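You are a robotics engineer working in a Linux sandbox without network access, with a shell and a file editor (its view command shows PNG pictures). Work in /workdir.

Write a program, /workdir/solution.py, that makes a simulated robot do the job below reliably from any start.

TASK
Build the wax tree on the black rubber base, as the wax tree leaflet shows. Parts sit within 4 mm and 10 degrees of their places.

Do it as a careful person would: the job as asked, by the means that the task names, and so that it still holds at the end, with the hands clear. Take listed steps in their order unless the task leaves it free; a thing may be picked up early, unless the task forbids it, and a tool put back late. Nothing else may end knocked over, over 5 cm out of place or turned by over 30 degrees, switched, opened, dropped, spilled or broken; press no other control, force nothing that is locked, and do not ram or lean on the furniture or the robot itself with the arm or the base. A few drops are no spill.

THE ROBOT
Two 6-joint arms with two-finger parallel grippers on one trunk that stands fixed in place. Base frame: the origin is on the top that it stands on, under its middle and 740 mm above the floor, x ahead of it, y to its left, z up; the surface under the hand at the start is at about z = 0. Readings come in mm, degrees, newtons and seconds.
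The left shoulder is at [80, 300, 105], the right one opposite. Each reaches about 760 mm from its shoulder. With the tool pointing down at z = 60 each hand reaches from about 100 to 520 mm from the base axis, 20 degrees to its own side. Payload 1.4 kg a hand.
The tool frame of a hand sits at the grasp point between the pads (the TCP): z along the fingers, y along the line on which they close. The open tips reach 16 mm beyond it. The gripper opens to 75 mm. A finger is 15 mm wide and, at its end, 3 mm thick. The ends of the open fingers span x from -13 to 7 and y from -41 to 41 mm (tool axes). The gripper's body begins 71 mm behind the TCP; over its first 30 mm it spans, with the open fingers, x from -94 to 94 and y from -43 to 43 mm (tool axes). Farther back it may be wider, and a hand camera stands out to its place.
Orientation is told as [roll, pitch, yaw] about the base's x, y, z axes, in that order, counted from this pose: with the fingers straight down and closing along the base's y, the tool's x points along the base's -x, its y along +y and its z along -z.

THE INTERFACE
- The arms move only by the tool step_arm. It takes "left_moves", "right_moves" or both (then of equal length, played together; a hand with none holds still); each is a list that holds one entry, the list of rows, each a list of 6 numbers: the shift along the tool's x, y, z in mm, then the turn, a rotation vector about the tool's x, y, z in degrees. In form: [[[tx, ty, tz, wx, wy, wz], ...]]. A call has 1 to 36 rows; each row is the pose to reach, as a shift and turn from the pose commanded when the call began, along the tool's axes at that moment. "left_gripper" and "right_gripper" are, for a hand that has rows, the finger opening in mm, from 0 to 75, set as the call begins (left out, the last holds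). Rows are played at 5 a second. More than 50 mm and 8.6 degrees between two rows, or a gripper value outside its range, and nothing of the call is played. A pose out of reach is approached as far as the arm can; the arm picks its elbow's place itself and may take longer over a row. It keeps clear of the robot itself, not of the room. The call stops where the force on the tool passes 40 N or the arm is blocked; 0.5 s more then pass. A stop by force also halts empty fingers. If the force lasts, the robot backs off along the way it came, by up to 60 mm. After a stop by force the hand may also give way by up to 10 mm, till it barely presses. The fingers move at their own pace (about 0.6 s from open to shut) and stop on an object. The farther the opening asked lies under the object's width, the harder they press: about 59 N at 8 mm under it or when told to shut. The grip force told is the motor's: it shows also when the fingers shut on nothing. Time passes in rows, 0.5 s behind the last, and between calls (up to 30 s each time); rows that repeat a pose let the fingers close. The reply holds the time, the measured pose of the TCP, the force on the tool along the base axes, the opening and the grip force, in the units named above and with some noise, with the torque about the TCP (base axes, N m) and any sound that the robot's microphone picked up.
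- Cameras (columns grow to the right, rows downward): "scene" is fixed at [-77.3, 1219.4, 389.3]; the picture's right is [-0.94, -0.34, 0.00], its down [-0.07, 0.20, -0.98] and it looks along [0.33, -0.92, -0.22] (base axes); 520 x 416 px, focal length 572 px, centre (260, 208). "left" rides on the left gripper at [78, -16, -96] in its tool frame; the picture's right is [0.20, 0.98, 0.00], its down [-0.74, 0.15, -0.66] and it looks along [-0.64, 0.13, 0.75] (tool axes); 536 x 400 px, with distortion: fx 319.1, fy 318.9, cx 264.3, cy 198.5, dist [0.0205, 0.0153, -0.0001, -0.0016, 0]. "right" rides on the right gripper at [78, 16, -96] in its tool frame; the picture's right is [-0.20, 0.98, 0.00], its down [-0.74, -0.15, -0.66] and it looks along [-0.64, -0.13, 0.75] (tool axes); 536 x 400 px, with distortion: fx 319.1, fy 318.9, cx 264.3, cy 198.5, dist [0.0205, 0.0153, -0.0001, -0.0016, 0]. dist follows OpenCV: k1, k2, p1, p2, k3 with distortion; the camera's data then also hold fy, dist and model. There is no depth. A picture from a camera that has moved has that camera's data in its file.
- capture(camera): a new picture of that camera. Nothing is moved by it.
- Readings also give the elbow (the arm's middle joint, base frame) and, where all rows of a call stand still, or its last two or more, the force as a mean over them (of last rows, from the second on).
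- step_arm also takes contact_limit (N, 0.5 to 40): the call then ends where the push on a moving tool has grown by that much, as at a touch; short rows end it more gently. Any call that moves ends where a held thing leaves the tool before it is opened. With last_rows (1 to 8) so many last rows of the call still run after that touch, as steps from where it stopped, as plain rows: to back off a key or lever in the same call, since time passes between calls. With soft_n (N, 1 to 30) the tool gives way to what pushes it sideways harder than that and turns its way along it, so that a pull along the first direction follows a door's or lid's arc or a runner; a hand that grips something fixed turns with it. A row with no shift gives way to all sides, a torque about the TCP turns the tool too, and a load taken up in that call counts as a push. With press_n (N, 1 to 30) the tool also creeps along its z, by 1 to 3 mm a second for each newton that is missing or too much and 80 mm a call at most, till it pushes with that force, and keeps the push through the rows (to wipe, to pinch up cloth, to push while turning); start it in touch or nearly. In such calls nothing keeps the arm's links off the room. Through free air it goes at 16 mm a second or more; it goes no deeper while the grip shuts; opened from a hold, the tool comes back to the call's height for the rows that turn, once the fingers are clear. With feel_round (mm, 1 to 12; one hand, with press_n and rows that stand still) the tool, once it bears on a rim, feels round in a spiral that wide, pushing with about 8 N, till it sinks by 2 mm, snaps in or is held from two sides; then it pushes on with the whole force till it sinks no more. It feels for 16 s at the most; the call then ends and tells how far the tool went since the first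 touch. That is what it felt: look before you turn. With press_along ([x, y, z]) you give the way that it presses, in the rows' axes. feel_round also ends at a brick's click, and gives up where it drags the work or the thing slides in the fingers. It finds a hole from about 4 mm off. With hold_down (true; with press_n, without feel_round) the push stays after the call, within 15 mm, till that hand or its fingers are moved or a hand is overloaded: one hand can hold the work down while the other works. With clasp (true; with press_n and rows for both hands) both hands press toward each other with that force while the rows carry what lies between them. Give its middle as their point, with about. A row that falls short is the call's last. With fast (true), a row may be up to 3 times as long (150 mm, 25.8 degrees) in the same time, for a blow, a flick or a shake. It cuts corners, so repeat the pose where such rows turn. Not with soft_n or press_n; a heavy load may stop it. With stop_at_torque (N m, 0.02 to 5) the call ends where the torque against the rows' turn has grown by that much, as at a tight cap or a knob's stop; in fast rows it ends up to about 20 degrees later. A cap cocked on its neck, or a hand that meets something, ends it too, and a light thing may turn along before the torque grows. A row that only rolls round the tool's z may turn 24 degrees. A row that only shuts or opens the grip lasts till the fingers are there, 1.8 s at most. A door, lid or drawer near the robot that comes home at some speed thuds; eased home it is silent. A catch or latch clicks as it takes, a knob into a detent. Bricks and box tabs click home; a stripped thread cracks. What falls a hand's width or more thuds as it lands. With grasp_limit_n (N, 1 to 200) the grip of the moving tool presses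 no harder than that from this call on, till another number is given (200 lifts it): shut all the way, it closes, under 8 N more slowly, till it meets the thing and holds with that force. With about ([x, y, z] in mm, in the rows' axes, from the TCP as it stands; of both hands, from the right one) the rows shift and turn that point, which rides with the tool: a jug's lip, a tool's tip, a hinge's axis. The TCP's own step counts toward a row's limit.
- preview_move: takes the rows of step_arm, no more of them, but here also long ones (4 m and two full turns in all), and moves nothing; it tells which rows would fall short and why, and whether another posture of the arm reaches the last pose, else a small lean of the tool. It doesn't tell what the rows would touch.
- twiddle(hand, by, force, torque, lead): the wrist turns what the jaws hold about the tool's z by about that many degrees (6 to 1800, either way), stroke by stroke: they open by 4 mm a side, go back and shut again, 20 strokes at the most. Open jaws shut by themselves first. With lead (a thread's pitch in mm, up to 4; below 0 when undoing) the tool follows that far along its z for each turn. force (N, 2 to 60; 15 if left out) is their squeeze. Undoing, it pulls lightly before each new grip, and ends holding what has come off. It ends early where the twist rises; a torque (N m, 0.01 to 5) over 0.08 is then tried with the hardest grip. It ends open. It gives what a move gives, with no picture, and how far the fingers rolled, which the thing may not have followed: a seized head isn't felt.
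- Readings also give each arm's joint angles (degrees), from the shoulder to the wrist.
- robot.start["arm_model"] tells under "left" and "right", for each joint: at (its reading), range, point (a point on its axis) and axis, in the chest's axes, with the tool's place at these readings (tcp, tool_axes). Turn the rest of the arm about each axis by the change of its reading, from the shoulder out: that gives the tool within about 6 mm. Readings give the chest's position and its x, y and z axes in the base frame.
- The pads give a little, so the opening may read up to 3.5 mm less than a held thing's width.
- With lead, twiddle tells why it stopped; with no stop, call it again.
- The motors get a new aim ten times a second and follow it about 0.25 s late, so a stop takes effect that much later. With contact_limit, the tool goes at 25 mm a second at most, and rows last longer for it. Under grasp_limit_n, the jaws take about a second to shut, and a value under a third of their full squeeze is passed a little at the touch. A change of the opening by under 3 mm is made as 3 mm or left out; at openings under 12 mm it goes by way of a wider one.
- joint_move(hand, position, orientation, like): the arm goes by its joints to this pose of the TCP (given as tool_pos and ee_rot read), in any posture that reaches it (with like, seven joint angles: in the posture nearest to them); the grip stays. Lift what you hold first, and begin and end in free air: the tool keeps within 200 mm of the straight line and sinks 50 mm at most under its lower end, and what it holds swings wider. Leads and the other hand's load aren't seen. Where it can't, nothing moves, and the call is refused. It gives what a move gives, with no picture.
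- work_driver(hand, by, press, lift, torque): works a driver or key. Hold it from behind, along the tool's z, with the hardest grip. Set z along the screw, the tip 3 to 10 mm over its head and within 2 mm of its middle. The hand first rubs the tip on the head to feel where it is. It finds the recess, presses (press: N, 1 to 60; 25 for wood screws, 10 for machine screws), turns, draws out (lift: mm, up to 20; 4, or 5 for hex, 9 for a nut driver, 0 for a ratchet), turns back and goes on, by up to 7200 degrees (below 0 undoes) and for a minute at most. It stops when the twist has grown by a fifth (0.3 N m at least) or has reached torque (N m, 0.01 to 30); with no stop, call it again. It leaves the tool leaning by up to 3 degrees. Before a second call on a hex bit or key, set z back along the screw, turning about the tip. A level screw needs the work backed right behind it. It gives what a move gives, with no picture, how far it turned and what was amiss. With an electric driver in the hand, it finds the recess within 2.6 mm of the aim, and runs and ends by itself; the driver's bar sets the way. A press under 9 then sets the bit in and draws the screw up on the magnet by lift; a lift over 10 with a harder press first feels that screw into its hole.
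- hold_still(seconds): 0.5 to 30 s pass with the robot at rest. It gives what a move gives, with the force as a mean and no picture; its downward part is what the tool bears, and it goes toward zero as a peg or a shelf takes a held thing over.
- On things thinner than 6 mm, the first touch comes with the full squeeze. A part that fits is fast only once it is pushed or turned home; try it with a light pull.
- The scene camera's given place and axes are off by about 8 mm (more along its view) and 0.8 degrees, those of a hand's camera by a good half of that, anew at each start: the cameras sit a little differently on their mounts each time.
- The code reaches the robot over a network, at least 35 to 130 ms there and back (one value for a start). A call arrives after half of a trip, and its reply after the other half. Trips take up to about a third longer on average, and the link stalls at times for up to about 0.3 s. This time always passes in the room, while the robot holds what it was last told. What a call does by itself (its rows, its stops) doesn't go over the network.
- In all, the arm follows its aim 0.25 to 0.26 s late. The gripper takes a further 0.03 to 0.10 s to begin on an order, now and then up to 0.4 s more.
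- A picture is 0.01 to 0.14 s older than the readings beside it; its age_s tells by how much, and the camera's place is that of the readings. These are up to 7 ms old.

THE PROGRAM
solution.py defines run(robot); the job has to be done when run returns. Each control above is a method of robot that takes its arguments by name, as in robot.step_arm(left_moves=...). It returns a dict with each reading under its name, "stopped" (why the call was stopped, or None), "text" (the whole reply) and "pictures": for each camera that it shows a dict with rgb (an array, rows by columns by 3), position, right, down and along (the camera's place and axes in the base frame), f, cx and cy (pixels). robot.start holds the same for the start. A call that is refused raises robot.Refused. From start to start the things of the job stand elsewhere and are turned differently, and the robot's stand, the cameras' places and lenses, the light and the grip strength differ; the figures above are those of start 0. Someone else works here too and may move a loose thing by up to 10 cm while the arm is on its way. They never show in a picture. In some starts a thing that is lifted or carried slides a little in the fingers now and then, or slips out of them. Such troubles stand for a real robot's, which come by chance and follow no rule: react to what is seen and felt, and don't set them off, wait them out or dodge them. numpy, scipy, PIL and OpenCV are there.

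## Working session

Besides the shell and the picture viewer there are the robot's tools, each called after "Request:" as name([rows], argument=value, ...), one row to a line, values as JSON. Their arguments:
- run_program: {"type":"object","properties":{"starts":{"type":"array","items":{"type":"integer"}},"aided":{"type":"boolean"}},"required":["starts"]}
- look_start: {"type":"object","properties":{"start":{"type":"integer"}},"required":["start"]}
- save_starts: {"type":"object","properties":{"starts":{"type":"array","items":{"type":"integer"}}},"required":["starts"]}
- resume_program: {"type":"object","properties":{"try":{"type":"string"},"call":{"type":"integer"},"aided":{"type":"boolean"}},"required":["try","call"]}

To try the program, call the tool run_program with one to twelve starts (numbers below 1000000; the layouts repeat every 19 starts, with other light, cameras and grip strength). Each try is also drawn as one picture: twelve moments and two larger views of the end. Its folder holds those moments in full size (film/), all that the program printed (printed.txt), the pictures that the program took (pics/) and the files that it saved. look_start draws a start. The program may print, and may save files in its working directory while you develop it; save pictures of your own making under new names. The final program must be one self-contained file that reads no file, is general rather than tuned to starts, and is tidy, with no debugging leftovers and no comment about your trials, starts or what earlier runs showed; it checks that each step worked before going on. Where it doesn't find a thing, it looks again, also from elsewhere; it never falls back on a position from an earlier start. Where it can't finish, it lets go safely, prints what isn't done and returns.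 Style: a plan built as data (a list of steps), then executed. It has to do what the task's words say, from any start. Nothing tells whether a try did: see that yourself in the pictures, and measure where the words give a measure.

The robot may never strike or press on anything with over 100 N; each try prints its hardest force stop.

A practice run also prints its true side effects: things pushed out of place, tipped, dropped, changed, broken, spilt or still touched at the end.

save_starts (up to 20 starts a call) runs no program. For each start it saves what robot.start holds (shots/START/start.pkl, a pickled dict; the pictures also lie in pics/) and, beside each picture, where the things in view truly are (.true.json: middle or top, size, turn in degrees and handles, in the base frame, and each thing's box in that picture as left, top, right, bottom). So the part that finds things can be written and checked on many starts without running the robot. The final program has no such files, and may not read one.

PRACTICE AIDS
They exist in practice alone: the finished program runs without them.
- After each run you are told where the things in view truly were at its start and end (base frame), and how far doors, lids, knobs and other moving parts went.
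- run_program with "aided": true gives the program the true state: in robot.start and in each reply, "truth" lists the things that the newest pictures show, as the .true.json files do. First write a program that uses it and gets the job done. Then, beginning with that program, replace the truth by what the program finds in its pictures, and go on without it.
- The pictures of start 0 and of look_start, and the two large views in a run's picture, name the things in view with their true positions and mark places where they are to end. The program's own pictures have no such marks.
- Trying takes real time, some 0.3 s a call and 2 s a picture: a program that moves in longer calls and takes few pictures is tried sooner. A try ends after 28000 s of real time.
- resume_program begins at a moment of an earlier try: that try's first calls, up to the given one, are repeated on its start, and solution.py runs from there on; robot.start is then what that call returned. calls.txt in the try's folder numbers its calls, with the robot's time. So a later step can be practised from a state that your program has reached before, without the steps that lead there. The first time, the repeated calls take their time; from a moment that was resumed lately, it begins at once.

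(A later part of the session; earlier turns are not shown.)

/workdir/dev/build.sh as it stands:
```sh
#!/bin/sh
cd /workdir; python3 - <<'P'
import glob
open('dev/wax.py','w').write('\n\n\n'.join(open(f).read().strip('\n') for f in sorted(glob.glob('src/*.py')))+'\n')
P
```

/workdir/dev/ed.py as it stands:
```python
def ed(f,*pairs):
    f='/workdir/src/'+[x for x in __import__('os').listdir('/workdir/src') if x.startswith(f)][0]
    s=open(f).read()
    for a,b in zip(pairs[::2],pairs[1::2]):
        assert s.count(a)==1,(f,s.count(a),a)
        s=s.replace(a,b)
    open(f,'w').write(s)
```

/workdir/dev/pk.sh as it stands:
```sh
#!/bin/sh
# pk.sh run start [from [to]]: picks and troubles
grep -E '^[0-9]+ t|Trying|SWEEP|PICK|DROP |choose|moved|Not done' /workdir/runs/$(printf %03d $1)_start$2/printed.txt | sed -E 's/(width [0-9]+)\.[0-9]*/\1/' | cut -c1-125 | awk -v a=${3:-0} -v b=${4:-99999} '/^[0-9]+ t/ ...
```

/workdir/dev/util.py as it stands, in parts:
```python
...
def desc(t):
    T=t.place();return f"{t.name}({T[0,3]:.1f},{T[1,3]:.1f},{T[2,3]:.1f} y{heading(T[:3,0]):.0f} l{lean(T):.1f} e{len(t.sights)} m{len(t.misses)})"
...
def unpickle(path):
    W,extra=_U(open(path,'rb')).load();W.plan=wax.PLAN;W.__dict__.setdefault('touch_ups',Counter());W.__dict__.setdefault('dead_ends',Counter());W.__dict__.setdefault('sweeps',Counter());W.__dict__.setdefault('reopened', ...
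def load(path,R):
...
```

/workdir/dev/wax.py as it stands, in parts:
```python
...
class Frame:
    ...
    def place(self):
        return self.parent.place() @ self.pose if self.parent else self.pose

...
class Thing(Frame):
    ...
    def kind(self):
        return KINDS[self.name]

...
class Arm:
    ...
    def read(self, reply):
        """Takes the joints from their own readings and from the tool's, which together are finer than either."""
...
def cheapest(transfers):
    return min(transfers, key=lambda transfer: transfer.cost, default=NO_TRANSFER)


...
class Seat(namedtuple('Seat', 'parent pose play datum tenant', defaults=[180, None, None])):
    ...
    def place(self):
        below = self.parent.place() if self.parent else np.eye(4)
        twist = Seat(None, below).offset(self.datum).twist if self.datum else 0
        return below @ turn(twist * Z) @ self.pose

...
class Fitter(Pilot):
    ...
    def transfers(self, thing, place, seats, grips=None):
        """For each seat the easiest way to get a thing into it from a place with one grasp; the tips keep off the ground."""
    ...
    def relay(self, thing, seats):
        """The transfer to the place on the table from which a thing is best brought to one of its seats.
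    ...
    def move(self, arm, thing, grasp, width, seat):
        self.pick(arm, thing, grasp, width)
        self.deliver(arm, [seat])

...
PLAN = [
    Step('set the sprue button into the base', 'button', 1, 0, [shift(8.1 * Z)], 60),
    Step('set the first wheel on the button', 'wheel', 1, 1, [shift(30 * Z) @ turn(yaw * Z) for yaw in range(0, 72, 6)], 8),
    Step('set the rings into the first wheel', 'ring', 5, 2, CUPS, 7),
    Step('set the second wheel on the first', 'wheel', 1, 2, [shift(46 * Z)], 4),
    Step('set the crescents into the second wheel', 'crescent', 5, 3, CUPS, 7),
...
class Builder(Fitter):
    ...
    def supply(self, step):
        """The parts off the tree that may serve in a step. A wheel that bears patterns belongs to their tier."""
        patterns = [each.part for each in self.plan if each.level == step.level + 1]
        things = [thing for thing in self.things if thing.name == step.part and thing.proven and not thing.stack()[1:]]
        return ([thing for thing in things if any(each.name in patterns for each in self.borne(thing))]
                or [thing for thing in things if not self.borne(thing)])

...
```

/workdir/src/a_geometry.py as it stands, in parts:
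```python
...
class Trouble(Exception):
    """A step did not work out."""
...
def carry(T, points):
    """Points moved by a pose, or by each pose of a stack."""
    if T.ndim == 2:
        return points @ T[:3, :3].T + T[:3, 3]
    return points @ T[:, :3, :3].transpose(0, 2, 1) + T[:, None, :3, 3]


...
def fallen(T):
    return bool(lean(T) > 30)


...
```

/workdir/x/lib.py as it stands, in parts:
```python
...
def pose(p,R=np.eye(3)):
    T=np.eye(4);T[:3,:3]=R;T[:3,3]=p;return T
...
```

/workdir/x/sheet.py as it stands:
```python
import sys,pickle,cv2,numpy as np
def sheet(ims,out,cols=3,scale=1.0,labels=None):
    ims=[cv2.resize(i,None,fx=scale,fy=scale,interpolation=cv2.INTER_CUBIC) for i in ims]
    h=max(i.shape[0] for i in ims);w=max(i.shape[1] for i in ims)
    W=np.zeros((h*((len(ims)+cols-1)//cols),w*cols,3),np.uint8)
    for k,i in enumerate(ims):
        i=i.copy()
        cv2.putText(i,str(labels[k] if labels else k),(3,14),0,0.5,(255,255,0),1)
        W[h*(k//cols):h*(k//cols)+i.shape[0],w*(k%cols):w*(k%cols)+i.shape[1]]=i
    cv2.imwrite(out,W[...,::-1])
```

```bash
cd /workdir; cat src/g_*.py; cat src/b_*.py
```

```text
# ---------------------------------------------------------------- seeing

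class Ground:
    """A map of where the table has been seen to be bare. Elsewhere there may be boards, blocks and bars."""

    CELL, CLUTTER = 4, 18
    XS, YS = np.arange(0, 680, CELL), np.arange(-520, 760, CELL)
    POINTS = grid(XS, YS, [0])

    def __init__(self):
        self.bare, self.margins = np.zeros(len(self.POINTS)), np.full(len(self.POINTS), -np.inf)

    def note(self, picture, camera, hidden):
        seen = carry(inv(camera), self.POINTS)
        pixels, far = picture.pixels(seen), norm(seen, axis=1)
        shown = picture.shows(pixels, 1) & (seen[:, 2] > 1) & (far < min(2.5 * camera[2, 3], 450))
        column, row = pixels[shown].round().astype(int).T
        grey = picture.grey[row, column]
        trust = 0.5 * (1 - hidden[row, column]) * np.where(grey, 1, (camera[2, 3] / far[shown]) ** 3)  # low views miss spots behind things
        self.bare[shown] += trust * (grey - self.bare[shown])
        bare = np.uint8(self.bare > 0.3).reshape(len(self.XS), -1)
        outside, inside = (cv2.distanceTransform(mask, cv2.DIST_L2, 5).ravel() for mask in (bare, 1 - bare))
        self.margins = self.CELL * (outside - inside)

    def margin(self, points):
        """How far the table is bare round each point."""
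        cells = ((points - self.POINTS[0]) / self.CELL).round().astype(int)
        return self.margins[np.ravel_multi_index((cells[..., 0], cells[..., 1]), (len(self.XS), len(self.YS)), 'clip')]

    def height(self, points, berths):
        """How high each point has to be to give the clutter a berth."""
        return np.interp(self.margin(points) - berths, (-8, 12), (1, 0)) * (self.CLUTTER + berths / 3)


class World:
    """The arms and the things that their cameras have found."""

    BOARD_TOP = 14
    LONE = 0.03  # where more of its outline has merged, a crescent may be just the end of a green bar
    SHOVE = [4, 4, 0.05, 0.1, 0.1, 6]  # how a thing may move on the table,
    WOBBLE = [0.3, 0.3, 0.6, 3, 3, 4]  # in its seat,
    SLIDE = [3, 0.5, 3, 3, 9, 3]  # and in the fingers, along the tool's axes

    def __init__(self, robot):
        self.robot, self.belief, self.ground, self.things = robot, Belief(), Ground(), []
        left, right = self.arms = [Arm(robot, side, self.belief) for side in FEET]
        left.mate, right.mate = right, left
        self.losses = []  # where things have gone missing
        self.bearings = []  # directions in which the right camera has seen things that the left one found

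    def oriented(self, arm):
        """Whether an arm knows its place well enough not to take a pattern for its neighbour."""
        return arm is self.arms[0] or len(self.bearings) > 2

    def loose(self, name):
        """The things of a name that lie on their own and were seen there from two places."""
        return [thing for thing in self.things if thing.name == name and not thing.parent and thing.proven]

    def borne(self, thing):
        return [other for other in self.things if thing in other.stack()[1:]]

    def load(self, arm):
        return [thing for thing in self.things if arm.held in thing.stack()]

    @staticmethod
    def slide(thing, sigmas):
        """The covariance for a held thing that shifts and turns between the pads, along the tool's axes."""
        effect = adjoint(inv(thing.pose) @ shift(PINCH))
        return effect @ variance(sigmas) @ effect.T

    def jolt(self, thing):
        """The covariance for how a thing may have moved on its own, if it is not where it was."""
        if isinstance(thing.parent, Tool):
            return self.slide(thing, self.SLIDE)
        if thing.parent:
            return variance(self.WOBBLE)
        steady = not thing.kind.foot and not slanted(thing.pose)
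        return level_variance(thing.pose, self.SHOVE) + (not steady) * variance(self.WOBBLE)

    def forget(self, thing):
        for each in [each for each in self.things if thing in each.stack()]:
            self.losses += [each.middle()] * each.proven
            self.things.remove(each)
            self.belief.remove(each)

    def solids(self, arm):
        """The solids of the hands, and of each thing that may be in view, in the frame of an arm's camera."""
        back = inv(arm.camera.place())

        def in_view(solid):
            middle = carry(solid.pose, solid.shape.middle)
            return (np.abs(middle[:2]) < middle[2] * arm.lens.centre / arm.lens.focal + 1.3 * solid.shape.radius).all()

        hands = [solid._replace(pose=back @ solid.pose) for each in self.arms for solid in each.solids()]
        things = {thing: Solid(thing.kind.colour, thing.kind.shape, back @ thing.place()) for thing in self.things}
        return list(filter(in_view, hands)), {thing: solid for thing, solid in things.items() if in_view(solid)}

    def capture(self, arm):
        return Picture(self.robot.capture(camera=arm.side)['pictures'][arm.side])

    def learn(self, rates, fit, floor):
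        """The measurement that a fit amounts to, where it is no better than a floor; and how surprising it is."""
        strength, axes = np.linalg.eigh(fit.information)
        axes, strength = axes[:, strength > 1e-3].T, strength[strength > 1e-3]
        sensitivity, surprise = axes @ rates, axes @ fit.pull / strength
        noise = np.diag(1 / strength) + axes @ floor @ axes.T
        oddness = surprise @ np.linalg.solve(sensitivity @ self.belief.spread @ sensitivity.T + noise, surprise)
        return (sensitivity, surprise, noise), oddness

    def find_fingers(self, picture, arm):
        """Finds how a camera sits on its hand from the outline of the fingers."""
        pieces = [shape.points[piece] + side * arm.opening / 2 * Y for side, shape in FINGERS.items() for piece in shape.pieces]
        pose, rates = arm.tool.seen_from(arm.camera)
        roots = Solid('black', Shape([grid((-90, 5), (-80, 80), (-42, -100))]), pose)
        fit = picture.fit(Solid('black', Shape(pieces), pose), rates @ self.belief.spread @ rates.T, [roots], True)
        if fit and fit.share > 0.72:
            self.belief.measure(*self.learn(rates, fit, variance([0.3] * 3 + [0.25] * 3))[0])
            arm.finger_fits += 1

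    def look(self, arm, explore=False, steady=()):
        """Takes a picture and brings the belief up to date; the steady things have just been seen by the other camera.
        Tells for the things that it could judge whether they are there."""
        picture = self.capture(arm)
        if arm.finger_fits < 3 and arm.opening > 70:
            self.find_fingers(picture, arm)
        eye, oriented = arm.camera.place()[:3, 3], self.oriented(arm)
        ranges = {thing: norm(thing.middle() - eye) for thing in self.solids(arm)[1] if oriented or not thing.kind.foot}
        near = sorted((thing for thing in ranges if ranges[thing] < 450), key=ranges.get)[:None if explore else 16]
        near.sort(key=lambda thing: (not thing.proven, len(thing.misses), ranges[thing] / thing.kind.shape.radius ** 0.5))
        verdicts = {}
        for thing in near:
            movable = list(itertools.takewhile(lambda each: each not in steady and not verdicts.get(each), thing.stack()))
            verdict = self.track(picture, arm, thing, movable, any(verdicts.values()))
            if verdict is not None:
                verdicts[thing] = verdict
                self.judge(thing, verdict, eye)
            if verdict and not oriented:
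                thing.note(self.bearings, eye)
        for older, thing in itertools.combinations(list(self.things), 2):
            double = thing.kind.colour == older.kind.colour and not thing.proven and not older.misses
            if double and norm(thing.middle() - older.middle()) < 0.7 * older.kind.shape.radius:
                self.forget(thing)
        if oriented:
            self.ground.note(picture, arm.camera.place(), self.known(picture, arm))
        if oriented and explore:
            self.discover(picture, arm)
            self.follow_base(picture, arm)
        return verdicts

    def known(self, picture, arm, but=None):
        """The pixels that the hands and the known things cover, but for the things of one name."""
        hands, things = self.solids(arm)
        return grown(picture.paint(hands + [solid for thing, solid in things.items() if not thing.misses and thing.name != but]), 2)

    def judge(self, thing, seen, eye):
        """Notes whether a thing was seen. One that is missed from several sides is gone, unless what bears it has moved."""
        if seen:
            thing.misses.clear()
            thing.note(thing.sights, eye)
        elif not any(below.misses for below in thing.stack()[1:]):
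            thing.note(thing.misses, eye)
            if len(thing.misses) > thing.proven + bool(thing.parent) and not self.borne(thing) and not isinstance(thing.parent, Tool):
                self.forget(thing)

    def follow_base(self, picture, arm):
        """If the base has turned up elsewhere, moves the tree there."""
        bases = self.loose('base')
        if len(bases) < 2 or not bases[0].misses:
            return
        old, new = bases[0], bases[-1]
        new.pose = shift(new.pose[:3, 3] - old.pose[:3, 3]) @ old.pose
        for thing in sorted(self.borne(old), key=lambda thing: len(thing.stack())):
            thing.sights, thing.misses = [], []
            thing.loosen(self.jolt(thing) if thing.kind.foot else variance([0, 0, 0, 0, 0, 4]))
            if thing.parent is old:
                thing.parent = new
            elif not thing.kind.foot:
                self.turn_tier(picture, arm, thing)
        self.forget(old)

    def turn_tier(self, picture, arm, wheel):
        """Turns a wheel with its patterns till their colours agree with a picture."""
        tier = [wheel] + [thing for thing in self.things if thing.parent is wheel and thing.kind.foot]

        def agreement(yaw):
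            pose = inv(arm.camera.place()) @ wheel.place() @ turn(yaw * Z) @ inv(wheel.place())
            solids = [Solid(thing.kind.colour, thing.kind.shape, pose @ thing.place()) for thing in tier]
            return sum(cv2.mean(picture.likeness[solid.colour], picture.paint([solid]))[0] for solid in solids) - abs(yaw) / 3000

        wheel.pose = wheel.pose @ turn(max(range(-180, 180, 4), key=agreement) * Z)

    def hiding(self, arm, thing):
        """The solids that may hide some of a thing."""
        hands, things = self.solids(arm)
        solids = hands + [solid for other, solid in things.items() if other is not thing]
        place = thing.place()
        if thing.kind.foot and place[2, 3] < self.BOARD_TOP and not fallen(place):
            solids.append(Solid('wood', BOARD, inv(arm.camera.place()) @ shift(place[:3, 3] * [1, 1, 0])))
        return solids

    def track(self, picture, arm, thing, movable, anchored):
        """Fits a thing that may have moved with some of its stack. Gives whether it is there, or None if the picture
        cannot tell. Unless the picture is anchored by other things, the arm may be off as well."""
        kind = thing.kind
        pose, rates = thing.seen_from(arm.camera)
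        solid, others = Solid(kind.colour, kind.shape, pose), self.hiding(arm, thing)
        watched = thing is arm.mate.held  # the camera that rides with it misjudges its distance alike each time
        doubt = watched * shift_variance(0.006 * arm.mate.camera.seen_from(thing)[0][:3, 3])
        spread, sight = rates @ self.belief.spread @ rates.T + doubt, inv(pose)[:3, 3]
        scale = picture.focal[0] / norm(sight)
        fit = picture.fit(solid, spread, others, search=scale * (np.diag(spread) @ [1, 1, 1, 0.3, 0.3, 0]) ** 0.5 > 3)
        if fit is None or fit.count < max(0.45 * scale * kind.shape.radius, 14) and not watched:
            return None
        plain = fit.count > 1.2 * scale * kind.shape.radius and scale > 0.9
        jolts = {each: self.jolt(each) for each in movable} or ({thing: 30 * doubt} if watched and plain else {})
        if fit.share < 0.8:
            wide = 3 * spread + sum(rates[:, each.rows] @ jolt @ rates[:, each.rows].T for each, jolt in jolts.items())
            second = picture.fit(solid, wide, others, search=True)
            if second and second.share > max(0.5 + fit.share / 2, 0.78) and second.count > (0.5 if watched else 0.7) * fit.count:
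                fit = second
            elif fit.share < 0.62 and plain and movable and self.respin(picture, thing, solid, wide, others):
                return self.track(picture, arm, thing, [], anchored)
        if fit.share < (0.62 if thing.proven else 0.75):
            low = fallen(thing.place()) and thing.middle()[2] < self.BOARD_TOP  # a board may hide it
            return False if plain and fit.share + fit.merged + low * fit.wooden < 0.5 else None
        if fit.merged > self.LONE and not thing.parent and (thing.misses or not thing.checked):
            return None
        floor = variance([0.05, 0.05, 0.05, 0.25, 0.25, 0.4 if kind.period else 1000]) + shift_variance(0.002 * sight)
        thing.loosen(doubt)
        for boldness in 0.3, 1, 4:
            measurement, oddness = self.learn(rates, fit, floor)
            if oddness < 25:
                break
            if anchored and not jolts:
                return None
            for each, jolt in jolts.items():
                each.loosen(boldness * jolt)
            if not anchored:
                arm.tool.doubt()
            if not thing.proven:
                thing.sights.clear()
        self.belief.measure(*measurement)
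        return True

    def respin(self, picture, thing, solid, spread, others):
        """Tries whether a part on the tree has spun in its seat, and if so turns it."""
        stride = thing.kind.period // 6 * isinstance(thing.parent, Thing)
        spin = variance([0, 0, 0, 3, 3, stride / 2])
        fits = [picture.fit(solid._replace(pose=solid.pose @ turn(k * stride * Z)), spread + spin, others, search=True)
                for k in range(-2, 4) if stride]
        best = max((fit for fit in fits if fit and fit.share > 0.85 and fit.count > 20), key=lambda fit: fit.count * fit.share ** 4, default=None)
        if best:
            thing.pose = thing.pose @ turn(six_of(inv(solid.pose) @ best.pose)[3:])
            thing.loosen(spin + self.jolt(thing))
        return bool(best)

    def discover(self, picture, arm):
        """Tries to explain each patch of colour that no known thing accounts for. Wax may lie in front of the base."""
        for_black, for_wax = 1 - self.known(picture, arm), 1 - self.known(picture, arm, but='base')
        for colour, mask in picture.masks.items():
            free = for_black if colour == 'black' else for_wax
            mask = cv2.morphologyEx(mask, cv2.MORPH_CLOSE, np.ones((9, 9))) if colour == 'black' else mask
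            patches = cv2.morphologyEx(mask.astype(np.uint8) * free, cv2.MORPH_OPEN, np.ones((9, 9) if colour == 'black' else (1, 1)))
            boxes = cv2.connectedComponentsWithStats(patches)[2][1:]
            for box in sorted(boxes[boxes[:, 4] > 70].tolist(), key=lambda box: -box[4])[:8]:
                for score, name, pose in self.guesses(picture, arm, colour, (mask - 0.5) * free, box)[:2]:
                    if score > 0.5 and self.admit(picture, arm, name, pose, slanted(pose)):
                        break

    def resting_poses(self, kind):
        """The ways in which a kind stands or lies, and after a fall leans or stands on its head, each at many headings."""
        yield [shift(kind.foot * Z) @ turn(yaw * Z) for yaw in range(0, kind.period % 360 or 1, 12)]
        leaning = [ON_HEAD, *itertools.product((60, 90, 120) if kind.foot else (20, 60, 90, 120), range(0, kind.period or 1, 45))]
        for tilt, roll in {*kind.lying, *(leaning if self.losses and kind.lying else ())}:
            pose = tipped(tilt, roll)
            pose[2, 3] = -carry(pose, kind.shape.points)[:, 2].min()
            yield [turn(yaw * Z) @ pose for yaw in range(0, 360, 15)]

    def guesses(self, picture, arm, colour, evidence, box):
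        """For each way of resting, the pose that best explains a patch, as (score, name, pose). The likeliest comes first;
        as long as nothing has been lost, things are likely to stand."""
        camera, found = arm.camera.place(), []

        def put(pose, shape, pixel):
            middle, ray = carry(pose, shape.middle), camera[:3, :3] @ picture.ray(pixel)
            reach = np.clip((middle[2] - camera[2, 3]) / min(ray[2], -0.01), 60, 480)
            return shift((camera[:3, 3] + reach * ray - middle) * [1, 1, 0]) @ pose

        def slid(pose, shape):
            solid = Solid(colour, shape, inv(camera) @ pose)
            score, move = picture.match(solid, evidence, box)
            return score, put(pose, shape, picture.pixels(carry(solid.pose, shape.middle)) + move)

        centre = np.array(box[:2]) + np.array(box[2:4]) / 2
        if -430 * unit(camera[:3, :3] @ picture.ray(centre))[2] < camera[2, 3] - 30:
            return found
        for name, kind in KINDS.items():
            for poses in self.resting_poses(kind) if kind.colour == colour else ():
                score, pose = max((slid(put(pose, kind.shape, centre), kind.shape) for pose in poses), key=lambda pair: pair[0])
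                if score > 0.3:
                    score, pose = slid(pose, kind.shape)
                    found.append((score - 0.05 * slanted(pose), name, pose))
        return sorted(found, key=lambda guess: 0.2 * slanted(guess[2]) * (not self.losses) - guess[0])

    def admit(self, picture, arm, name, pose, rough):
        """Adds a thing if its outline fits near a guessed pose. After a rough guess, it starts over from that fit."""
        kind, camera = KINDS[name], arm.camera.place()
        resting = [9, 14, 14] if slanted(pose) else [0.15, 0.3, 0.3]
        thing = Thing(self.belief, name, pose, level_variance(pose, [4, 4, *resting, 10]))
        self.things.append(thing)
        seen, rates = thing.seen_from(arm.camera)
        sight, others = inv(seen)[:3, 3], self.hiding(arm, thing)
        sight = sight / (pose[2, :3] @ sight)
        height = pose[2, :3] @ (rates @ self.belief.spread @ rates.T)[:3, :3] @ pose[2, :3]
        spread = level_variance(pose, [2, 2, 0.1, resting[1] + 1, resting[2] + 1, 10]) + height * shift_variance(sight)
        fit = picture.fit(Solid(kind.colour, kind.shape, seen), spread, others, search=True)
        size = picture.focal[0] * kind.shape.radius / norm(pose[:3, 3] - camera[:3, 3])
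        sure = fit and fit.share > 0.9 and not slanted(pose)  # an upright pattern shows little outline from above
        fewest = max(0.6 * size, 14) if sure else 1.1 * size
        if fit is None or rough or fit.share < 0.75 or fit.count < fewest or fit.merged > self.LONE:
            self.forget(thing)
            return bool(fit and rough) and self.admit(picture, arm, name, camera @ fit.pose, False)
        thing.loosen(level_variance(pose, [60, 60, 0, 0, 0, 20]))
        angle = 5 if slanted(pose) else 1
        floor = variance([0.3, 0.3, 0.3, angle, angle, 1 + angle if kind.period else 1000]) + shift_variance(2 * sight)
        self.belief.measure(*self.learn(rates, fit, floor)[0])
        thing.note(thing.sights, camera[:3, 3])
        return True
# ---------------------------------------------------------------- solids

class Shape:
    """A solid made of convex pieces, each given by its corners."""

    def __init__(self, pieces):
        self.points = np.vstack(pieces)
        bounds = np.cumsum([0] + [len(piece) for piece in pieces])
        self.pieces = [slice(a, b) for a, b in zip(bounds, bounds[1:])]
        planes, ends, sides = [], [], []
        for piece in self.pieces:
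            hull = ConvexHull(self.points[piece])
            normals = hull.equations[:, :3]
            face, other = np.repeat(np.arange(len(normals)), 3), hull.neighbors.ravel()
            crease = (face < other) & ((normals[face] * normals[other]).sum(1) < 1 - 1e-7)
            ends.append(hull.simplices[:, [[1, 2], [0, 2], [0, 1]]].reshape(-1, 2)[crease] + piece.start)
            sides.append(np.stack([normals[face[crease]], normals[other[crease]]], 1))
            planes.append(np.unique(hull.equations.round(5), axis=0))
        self.ends, self.sides = np.vstack(ends), np.vstack(sides)
        self.planes = np.vstack(planes).astype(np.float32)
        self.first_planes = np.cumsum([0] + [len(p) for p in planes[:-1]])
        self.middle = (self.points.min(0) + self.points.max(0)) / 2
        self.radius = norm(self.points - self.middle, axis=1).max()

    def hit(self, eye, rays):
        """How far each ray goes from the eye till it meets the solid."""
        reach = np.full(len(rays), np.inf)
        to = self.middle - eye
        near = to @ to - (rays @ to) ** 2 < self.radius ** 2
        if near.any():
            rate = self.planes[:, :3] @ rays[near].T.astype(np.float32)
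            rate[rate == 0] = 1e-9
            t = -(self.planes @ np.r_[eye, 1]).astype(np.float32)[:, None] / rate
            enter = np.maximum.reduceat(np.where(rate < 0, t, 0), self.first_planes)
            leave = np.minimum.reduceat(np.where(rate > 0, t, np.inf), self.first_planes)
            reach[near] = np.where(enter < leave, enter, np.inf).min(0)
        return reach

    def outline(self, eye, step, grazing):
        """Points on the pieces' outlines, `step` radians apart as the eye sees them, and their outward normals.
        A flat top is left out if it is seen at less than the grazing angle."""
        a, b = self.points[self.ends[:, 0]], self.points[self.ends[:, 1]]
        facing = (self.sides * unit(eye - a)[:, None]).sum(2)
        on = (facing.prod(1) < 0) & ~((self.sides[..., 2] > 0.9999) & (facing > 0) & (facing < grazing)).any(1)
        a, b = a[on], b[on]
        across = np.cross(unit(a - eye), unit(b - eye))
        outward = unit(across) * np.sign((across * self.sides[on].sum(1)).sum(1))[:, None]
        length = norm(across, axis=1)
        total = np.cumsum(length)
        at = np.arange(step / 2, length.sum() - 1e-9, step)
        i = np.searchsorted(total, at)
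        share = ((total[i] - at) / length[i])[:, None]
        return a[i] * share + b[i] * (1 - share), outward[i]

    def wire(self, step):
        """Points along all edges, no farther apart than a step."""
        points = [np.linspace(a, b, 2 + int(norm(a - b) / step)) for a, b in self.points[self.ends]]
        return np.unique(np.vstack(points).round(3), axis=0)

    def distance(self, points):
        """A lower bound of each point's distance from the solid."""
        beyond = self.planes[:, :3] @ points.T.astype(np.float32) + self.planes[:, 3:]
        return np.min([piece.max(0) for piece in np.split(beyond, self.first_planes[1:])], axis=0)


def lathe(profile, sides=20):
    angles = np.arange(sides) * 2 * np.pi / sides
    widen = 1 + (np.pi / sides) ** 2 / 6
    return np.array([[widen * r * np.cos(a), widen * r * np.sin(a), z] for r, z in profile for a in angles])


def slab(polygon, half):
    return np.array([[x, y, z] for x, z in polygon for y in (-half, half)])


def bevelled(outer, inner, half, bevel):
    return np.vstack([slab(outer, half - bevel), slab(inner, half)])


def arc(radius, height, angles):
    return np.c_[radius * np.sin(np.radians(angles)), height - radius * np.cos(np.radians(angles))]


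def band(outer, inner, half, bevel):
    inset = unit(outer - inner) * bevel
    pairs = [slice(i, i + 2) for i in range(len(outer) - 1)]
    return [bevelled(np.r_[outer[p], inner[p]], np.r_[(outer - inset)[p], (inner + inset)[p]], half, bevel) for p in pairs]


# ---------------------------------------------------------------- the kit
# A part's frame has its origin at the part's lower end and its z upward along the tree; flat parts lie in its x-z plane.

Kind = namedtuple('Kind', 'colour shape balls period foot lying grips depth')
Grip = namedtuple('Grip', 'height width headings cost')
Kind.__doc__ = """balls: spheres that wrap it; period: the turn after which it looks the same (0: round); foot: its height
where it is kept; lying: its tilts and rolls when it has fallen over; depth: how far it slides into or onto its seat."""

SPOKES = [turn(72 * k * Z) for k in range(5)]
CUP_CIRCLE = 31
ALL_ROUND = ()
ON_FACE, ON_EDGE, ON_HEAD = (90, 0), (71, 90), (180, 0)
SHEET = shift(44.5 * Z) @ turn(-60 * Y)  # the leaflet is told by the black disc in its lower right corner
SHEET_CORNERS = carry(SHEET, np.array([(-51, -85, 0), (251, -85, 0), (251, 335, 0), (-51, 335, 0)]))
LEAFLET = Shape([np.r_[SHEET_CORNERS, grid([168], (-85, 335), [0])]])


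def peg(top):
    return lathe([(5, top - 12), (5, top - 1.5), (3.7, top)])


def stem(top):
    return lathe([(1.5, 0), (2.05, 0.7), (2.05, top)], 12)


def wheel_pieces():
    cup = lathe([(5, 0), (5, 12.4)], 16) + CUP_CIRCLE * Y
    spoke = carry(turn(-90 * X), lathe([(2.75, 7), (2.75, 28)], 12)) + 3 * Z
    return [lathe([(9.5, 0), (9.5, 46)], 28), peg(57)] + [carry(T, piece) for T in SPOKES for piece in (cup, spoke)]


def ring_pieces():
    angles = np.linspace(0, 360, 21)
    head = bevelled(grid((-5.56, 5.56), (34.94, 37.56)), grid((-5.15, 5.15), (35.35, 37.15)), 4.18, 0.41)
    return [stem(15.8), head] + band(arc(11.05, 25.84, angles), arc(8.73, 25.84, angles), 3.02, 0.69)


def crescent_pieces():
    span = np.linspace(-1, 1, 13)
    return [stem(15.7)] + band(arc(11.51, 26.2, 110.9 * span), arc(7.49, 27.56, 102.5 * span), 2.91, 0.31)


def drop_pieces():
    side = [(6.79, 18.4), (8.6, 24.52), (7.15, 27.83)]
    polygon = np.array([(0, 14.17), (0, 37.74)] + side + [(-x, z) for x, z in side])
    return [stem(16.2), bevelled(polygon, polygon - 0.5 * unit(polygon - [0, 24]), 2.93, 0.5)]


def star_pieces():
    rays = [slab(np.r_[arc(16.6, 30.1, [a]), arc(7.5, 30.1, [a - 36, a + 36, a + 180])], 2.9) for a in range(180, 540, 72)]
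    return [lathe([(9.5, 0), (9.5, 15.2)], 28), lathe([(4, 14), (4, 30)], 12)] + rays


def mirrored(balls):
    return np.array([(side * x, 0, z, radius) for x, z, radius in balls for side in ((-1, 1) if x else (0,))], float)


def pattern(colour, pieces, balls, face_height, widest_height, width):
    grips = [Grip(face_height, 6, (0, 180), 0), Grip(widest_height, width, (90, 270), 25)]
    return Kind(colour, Shape(pieces), mirrored(balls + [(0, 3, 3), (0, 10, 4)]), 180, 5, [ON_FACE, ON_EDGE], grips, 9)


KINDS = {
    'base': Kind('black', Shape([lathe([(55.2, 0), (55.2, 18)], 64), lathe([(14, 17), (9, 26)])]),
                 np.array([(0, 0, 15, 12)] + [(x, y, 7, 13) for x, y in arc(45, 0, range(0, 360, 24))]), 0, 0, [], [], 0),
    'leaflet': Kind('black', Shape([carry(SHEET, lathe([(34.5, 0), (34.5, 0.1)], 48))]),
                    np.c_[np.vstack(np.linspace(SHEET_CORNERS[:3], SHEET_CORNERS[1:], 9)), [8] * 27], 360, 0, [], [], 0),
    'button': Kind('red', Shape([lathe([(3.8, 0), (4.95, 1.4), (4.95, 19)]), lathe([(9.5, 18), (9.5, 30)], 28), peg(41)]),
                   mirrored([(0, 6, 6.5), (0, 24, 11), (0, 36, 6)]), 0, 0, [(90, 0)],
                   [Grip(25, 19, ALL_ROUND, 0), Grip(32, 19, ALL_ROUND, 8)], 18),
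    'wheel': Kind('red', Shape(wheel_pieces()),
                  np.array([(0, 0, z, 10.5) for z in (9, 19, 29, 40)] + [(0, 0, 52, 6)]
                           + [(*carry(T, CUP_CIRCLE * Y + 6 * Z), 7.5) for T in SPOKES]), 72, 0, [(120, 0)],
                  [Grip(34, 19, ALL_ROUND, 0), Grip(44, 19, ALL_ROUND, 5)], 11),
    'star': Kind('pink', Shape(star_pieces()), mirrored([(0, 8, 11), (6, 22, 7), (9, 33, 7), (0, 41, 6)]), 180, 0,
                 [(90, 0), (97, 35), (97, -35)],
                 [Grip(29, 7, (0, 180), 0), Grip(9, 19, (-22, 22, 158, 202), 8), Grip(33, 30, (90, 270), 20)], 11),
    'ring': pattern('blue', ring_pieces(), [(5.5, 21, 6), (5.5, 32, 6)], 28, 25.8, 22),
    'crescent': pattern('green', crescent_pieces(), [(8, 26, 5), (4, 19, 5)], 21.5, 26, 23),
    'drop': pattern('yellow', drop_pieces(), [(4, 23, 5.5), (0, 32, 5.5)], 25, 24.5, 17),
}
BOARD = Shape([grid((-15, 15), (-15, 15), (0, 15.5))])  # the bit of its board round a pattern's stem
```

```bash
cd /workdir/dev; cat > t17.py <<'E'
from util import *
for p in sys.argv[1:]:
    W,_=unpickle('/workdir/runs/'+p)
    step=PLAN[2]
    for t in W.supply(step):
        if fallen(t.pose):
            free=W.free(step)
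            d=W.transfers(t,t.place(),free)
            r=W.relay(t,free)
            print(p,desc(t),'roll',t.place()[2,:3],'direct',[round(x.cost) if x.cost<1e9 else 'inf' for x in d],'relay',round(r.cost), 'lowest',carry(t.place(),t.kind.shape.points)[:,2].min(), carry(t.place(),t.kind.shape.points)[:,2].max())
            print('  rest pose',r.seat.pose[:3].ravel(), [round(x.cost) if x.cost<1e9 else 'inf' for x in W.transfers(t,r.seat.pose,free)])
E
OMP_NUM_THREADS=1 python t17.py 063_start110/ck_570.pkl 063_start110/ck_590.pkl 063_start110/ck_610.pkl 064_start115/ck_578.pkl; sed -n 55,110p ../src/a_geometry.py
```

```text
063_start110/ck_570.pkl ring(161.0,-534.8,3.2 y-115 l81.2 e4 m0) roll [ 0.99 -0.02  0.15] direct [52] relay 14 lowest -3.829725291077734 18.0911949447513
  rest pose [  -0.16    0.87    0.47  163.12   -0.28   -0.5     0.82 -535.38    0.95    0.      0.33    2.64] [11]
063_start110/ck_590.pkl ring(161.0,-534.6,2.9 y-112 l80.5 e5 m0) roll [ 0.99 -0.03  0.17] direct [94] relay 14 lowest -3.768609354697955 18.205771237773863
  rest pose [  -0.16    0.87    0.47  159.12   -0.28   -0.5     0.82 -535.38    0.95    0.      0.33    2.64] [11]
063_start110/ck_610.pkl ring(157.8,-535.7,2.9 y-111 l80.2 e5 m0) roll [ 0.99 -0.03  0.17] direct [57] relay 14 lowest -3.7628730682857334 18.235137656477168
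  rest pose [  -0.16    0.87    0.47  159.12   -0.28   -0.5     0.82 -535.38    0.95    0.      0.33    2.64] [11]
064_start115/ck_578.pkl ring(320.0,378.5,3.6 y73 l82.3 e7 m0) roll [0.99 0.03 0.13] direct [124] relay 18 lowest -3.935365118695458 18.11266043492501
  rest pose [ -0.     1.     0.   276.    -0.33  -0.     0.95 234.24   0.95   0.     0.33   2.64] [16]
    """The pose for a rotation vector, or a stack of poses for many."""
    v = np.asarray(v, float) * RAD
    T = np.zeros(v.shape[:-1] + (4, 4))
    T[..., :3, :3], T[..., 3, 3] = cv2.Rodrigues(v)[0] if v.ndim == 1 else Rotation.from_rotvec(v).as_matrix(), 1
    return T


def tipped(tilt, roll):
    return turn(tilt * X) @ turn(roll * Z)


def motion(six):
    """The pose for a shift and a rotation vector."""
    T = turn(six[3:])
    T[:3, 3] = six[:3]
    return T


def six_of(T):
    return np.concatenate([T[..., :3, 3], Rotation.from_matrix(T[..., :3, :3]).as_rotvec() / RAD], axis=-1)


def carry(T, points):
    """Points moved by a pose, or by each pose of a stack."""
    if T.ndim == 2:
        return points @ T[:3, :3].T + T[:3, 3]
    return points @ T[:, :3, :3].transpose(0, 2, 1) + T[:, None, :3, 3]


def adjoint(T):
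    """Takes a small motion told in the frame T into the frame that T is told in."""
    R, (x, y, z) = T[:3, :3], T[:3, 3]
    A = np.zeros((6, 6))
    A[:3, :3] = A[3:, 3:] = R
    A[:3, 3:] = np.array([[0, -z, y], [z, 0, -x], [-y, x, 0]]) @ R * RAD
    return A


def lean(T):
    """Angle between a pose's z and the z of its frame."""
    return np.arccos(np.clip(T[..., 2, 2], -1, 1)) / RAD


def slanted(T):
    return bool(lean(T) > 5)


def fallen(T):
    return bool(lean(T) > 30)


def variance(sigmas):
    return np.diag(np.square(sigmas, dtype=float))


def shift_variance(way):
```

```bash
cd /workdir/dev; sh pk.sh 063 110 | head -40; sh pk.sh 064 115 | head -30
```

```text
grep: /workdir/runs/051_start110/printed.txt: No such file or directory
grep: /workdir/runs/052_start115/printed.txt: No such file or directory
```

```bash
cd /workdir/dev; cat pk.sh; cat > e55.py <<'E'
from ed import ed
ed('b_', "(90, 0), (71, 90), (180, 0)", "(90, 0), (81, 90), (180, 0)")
ed('j_', """        self.touch_ups, self.sweeps, self.dead_ends = Counter(), Counter(), Counter()
""", """        self.touch_ups, self.detours, self.sweeps, self.dead_ends = Counter(), Counter(), Counter(), Counter()
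""",
"""        best = cheapest(self.transfers(thing, thing.place(), seats) + [self.relay(thing, seats)])
""", """        relay = self.relay(thing, seats)
        relay = relay._replace(cost=relay.cost + self.AWKWARD / 2 * self.detours[thing])
        best = cheapest(self.transfers(thing, thing.place(), seats) + [relay])
""",
"""            raise Trouble(f'no way is seen to {step.title}')
        self.move(*transfer[1:])
""", """            raise Trouble(f'no way is seen to {step.title}')
        self.move(*transfer[1:])
        self.detours[transfer.thing] += not transfer.seat.parent
""")
E
python e55.py; sh build.sh; OMP_NUM_THREADS=1 python - <<'E'
import re
s=open('util.py').read()
s=s.replace("W.__dict__.setdefault('sweeps',Counter());","W.__dict__.setdefault('sweeps',Counter());W.__dict__.setdefault('detours',Counter());")
open('util.py','w').write(s)
E
OMP_NUM_THREADS=1 python t17.py 063_start110/ck_548.pkl 063_start110/ck_570.pkl 063_start110/ck_590.pkl 064_start115/ck_558.pkl 064_start115/ck_578.pkl
```

```text
#!/bin/sh
# pk.sh run start [from [to]]: picks and troubles
grep -E '^[0-9]+ t|Trying|SWEEP|PICK|DROP |choose|moved|Not done' /workdir/runs/$(printf %03d $1)_start$2/printed.txt | sed -E 's/(width [0-9]+)\.[0-9]*/\1/' | cut -c1-125 | awk -v a=${3:-0} -v b=${4:-99999} '/^[0-9]+ t/{n=$1;next} /^PICK/{n=$2} n<a||n>b{next} /^choose/{c=$3" "$4;next} {print (/^PICK/?"":n" ")$0" "c; c=""}'
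063_start110/ck_548.pkl ring(136.2,-510.5,10.5 y23 l91.0 e2 m0) roll [ 1.    0.01 -0.02] direct [1090] relay 29 lowest -0.9977025871245679 21.143646419120227
  rest pose [   0.14   -0.5    -0.86  188.06    0.08    0.87   -0.49 -510.73    0.99    0.      0.16    6.87] [25]
063_start110/ck_570.pkl ring(161.0,-534.8,3.2 y-115 l81.2 e4 m0) roll [ 0.99 -0.02  0.15] direct [52] relay 28 lowest -3.829725291077734 18.0911949447513
  rest pose [   0.16    0.     -0.99  190.55   -0.      1.      0.   -520.      0.99    0.      0.16    6.87] [25]
063_start110/ck_590.pkl ring(161.0,-534.6,2.9 y-112 l80.5 e5 m0) roll [ 0.99 -0.03  0.17] direct [94] relay 27 lowest -3.768609354697955 18.205771237773863
  rest pose [   0.16    0.     -0.99  186.55   -0.      1.      0.   -520.      0.99    0.      0.16    6.87] [24]
064_start115/ck_558.pkl ring(318.3,383.0,9.0 y80 l89.0 e7 m0) roll [1.   0.01 0.02] direct ['inf'] relay 37 lowest -1.5629119147946664 20.557241055920592
  rest pose [ -0.08  -0.87   0.49 310.73   0.14  -0.5   -0.86 380.06   0.99   0.     0.16   6.87] [34]
064_start115/ck_578.pkl ring(320.0,378.5,3.6 y73 l82.3 e7 m0) roll [0.99 0.03 0.13] direct [124] relay 36 lowest -3.935365118695458 18.11266043492501
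  rest pose [ -0.08   0.87   0.49 266.73  -0.14  -0.5    0.86 235.94   0.99   0.     0.16   6.87] [33]
```

Request:
resume_program(try="059_start110", call=548, aided=true)

```text
start 110: the program ran to its end; ended at 1008 s after 218 calls; force stops 0; side effects: none; picture: runs/065_start110/film.png
truly, at the start (base frame, mm): rubber sprue base middle [361.0, -64.0, 13.0], turned 62.0 degrees; wax sprue button middle [180.0, -46.0, 21.0], turned -107.0 degrees; wax runner wheel middle [169.0, 235.0, 29.0], turned -19.0 degrees; wax ring pattern middle [185.0, -277.0, 24.0], turned -79.0 degrees; wax ring pattern middle [230.0, -269.0, 24.0], turned -79.0 degrees; wax ring pattern middle [276.0, -260.0, 24.0], turned -79.0 degrees; wax ring pattern middle [321.0, -252.0, 24.0], turned -79.0 degrees; wax ring pattern middle [366.0, -243.0, 24.0], turned -79.0 degrees; wax runner wheel middle [362.0, 285.0, 29.0], turned -110.0 degrees; wax crescent pattern middle [176.0, -228.0, 20.0], turned -79.0 degrees; wax crescent pattern middle [266.0, -211.0, 20.0], turned -79.0 degrees; wax crescent pattern middle [312.0, -203.0, 20.0], turned -79.0 degrees; wax crescent pattern middle [357.0, -194.0, 20.0], turned -79.0 degrees; wax runner wheel middle [521.0, 291.0, 29.0], turned -105.0 degrees; wax star pattern middle [255.0, -127.0, 8.0], turned -6.0 degrees; pronged bar middle [350.0, -374.0, 9.0], turned 0.0 degrees
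truly, at the end (base frame, mm): rubber sprue base middle [361.0, -64.0, 13.0], turned 62.0 degrees; wax sprue button middle [361.0, -64.0, 29.0], turned 174.0 degrees; wax runner wheel middle [169.0, 235.0, 29.0], turned -19.0 degrees; wax ring pattern middle [360.0, -95.0, 60.0], turned -1.0 degrees; wax ring pattern middle [332.0, -72.0, 60.0], turned -73.0 degrees; wax ring pattern middle [381.0, -41.0, 60.0], turned -25.0 degrees; wax ring pattern middle [390.0, -74.0, 60.0], turned 50.0 degrees; wax ring pattern middle [344.0, -38.0, 60.0], turned 29.0 degrees; wax runner wheel middle [363.0, -62.0, 67.0], turned 142.0 degrees; wax crescent pattern middle [177.0, -228.0, 20.0], turned -79.0 degrees; wax crescent pattern middle [222.0, -219.0, 20.0], turned -79.0 degrees; wax crescent pattern middle [267.0, -211.0, 20.0], turned -79.0 degrees; wax crescent pattern middle [312.0, -202.0, 20.0], turned -79.0 degrees; wax crescent pattern middle [358.0, -194.0, 20.0], turned -79.0 degrees; wax runner wheel middle [521.0, 291.0, 29.0], turned -105.0 degrees; wax drop pattern middle [176.0, 68.0, 24.0], turned -86.0 degrees
```

Request:
resume_program(try="059_start115", call=558, aided=true)

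```text
start 115: the program ran to its end; ended at 902 s after 141 calls; force stops 0; side effects: none; picture: runs/066_start115/film.png
truly, at the start (base frame, mm): rubber sprue base middle [365.0, 10.0, 13.0], turned -90.0 degrees; wax sprue button middle [408.0, 95.0, 21.0], turned 163.0 degrees; wax runner wheel middle [198.0, 305.0, 29.0], turned -34.0 degrees; wax ring pattern middle [182.0, -194.0, 24.0], turned -82.0 degrees; wax ring pattern middle [228.0, -188.0, 24.0], turned -82.0 degrees; wax ring pattern middle [273.0, -182.0, 24.0], turned -82.0 degrees; wax ring pattern middle [319.0, -176.0, 24.0], turned -82.0 degrees; wax ring pattern middle [364.0, -170.0, 24.0], turned -82.0 degrees; wax runner wheel middle [154.0, 172.0, 29.0], turned -49.0 degrees; wax crescent pattern middle [221.0, -138.0, 20.0], turned -82.0 degrees; wax crescent pattern middle [267.0, -132.0, 20.0], turned -82.0 degrees; wax crescent pattern middle [312.0, -126.0, 20.0], turned -82.0 degrees; wax crescent pattern middle [358.0, -120.0, 20.0], turned -82.0 degrees; wax runner wheel middle [327.0, 329.0, 29.0], turned 153.0 degrees; wax drop pattern middle [258.0, 176.0, 24.0], turned -94.0 degrees; wax drop pattern middle [396.0, 166.0, 24.0], turned -94.0 degrees
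truly, at the end (base frame, mm): rubber sprue base middle [365.0, 10.0, 13.0], turned -90.0 degrees; wax sprue button middle [365.0, 11.0, 29.0], turned -172.0 degrees; wax runner wheel middle [198.0, 305.0, 29.0], turned -34.0 degrees; wax ring pattern middle [333.0, 19.0, 60.0], turned -87.0 degrees; wax ring pattern middle [362.0, 42.0, 60.0], turned 5.0 degrees; wax ring pattern middle [386.0, -11.0, 60.0], turned -140.0 degrees; wax ring pattern middle [394.0, 22.0, 60.0], turned 117.0 degrees; wax ring pattern middle [348.0, -17.0, 60.0], turned 166.0 degrees; wax runner wheel middle [154.0, 172.0, 29.0], turned -49.0 degrees; wax crescent pattern middle [222.0, -138.0, 20.0], turned -82.0 degrees; wax crescent pattern middle [267.0, -132.0, 20.0], turned -82.0 degrees; wax crescent pattern middle [313.0, -126.0, 20.0], turned -82.0 degrees; wax crescent pattern middle [358.0, -120.0, 20.0], turned -82.0 degrees; wax runner wheel middle [367.0, 9.0, 67.0], turned 41.0 degrees; wax drop pattern middle [258.0, 176.0, 24.0], turned -94.0 degrees; wax drop pattern middle [304.0, 172.0, 24.0], turned -94.0 degrees
```

```bash
cd /workdir/dev; sh pk.sh 65 110 | head -40; sh pk.sh 66 115 | head -30; grep TREE ../runs/065_start110/printed.txt | tail -1;  grep TREE ../runs/066_start115/printed.txt | tail -1
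```

```text
PICK 548 right ring(136.2,-510.5,10.5 y23 l91.0 e2 m0) width 6 tilt 106 29 relay
PICK 570 right ring(325.1,-71.6,41.1 y112 l0.1 e16 m0) width 6 tilt 15 15 6.3
PICK 615 right ring(355.3,-91.5,41.1 y-175 l0.4 e19 m0) width 6 tilt 10 22 6.3
PICK 656 right ring(325.0,-71.7,40.9 y-67 l3.9 e20 m0) width 6 tilt 25 18 5.6
PICK 719 right ring(184.6,-510.5,8.1 y79 l88.9 e6 m0) width 6 tilt 47 55 6.0
PICK 558 left ring(318.3,383.0,9.0 y80 l89.0 e7 m0) width 6 tilt 89 37 relay
PICK 578 left ring(311.8,378.5,7.1 y143 l88.7 e8 m0) width 6 tilt 89 82 relay
PICK 597 left ring(313.0,379.0,7.4 y164 l89.0 e9 m0) width 6 tilt 89 127 relay
PICK 616 left ring(365.5,41.4,41.0 y4 l7.6 e20 m0) width 6 tilt 40 27 6.5
PICK 659 left ring(312.4,377.5,6.2 y128 l87.8 e9 m0) width 6 tilt 51 28 6.5
TREE bu +0/0 | wh -3/0 | ri -6/1 +0/1 +1/0 -20/1 +13/6
TREE bu -0/0 | wh -1/0 | ri +15/6 +17/7 -1/7 +3/7 -0/1
```

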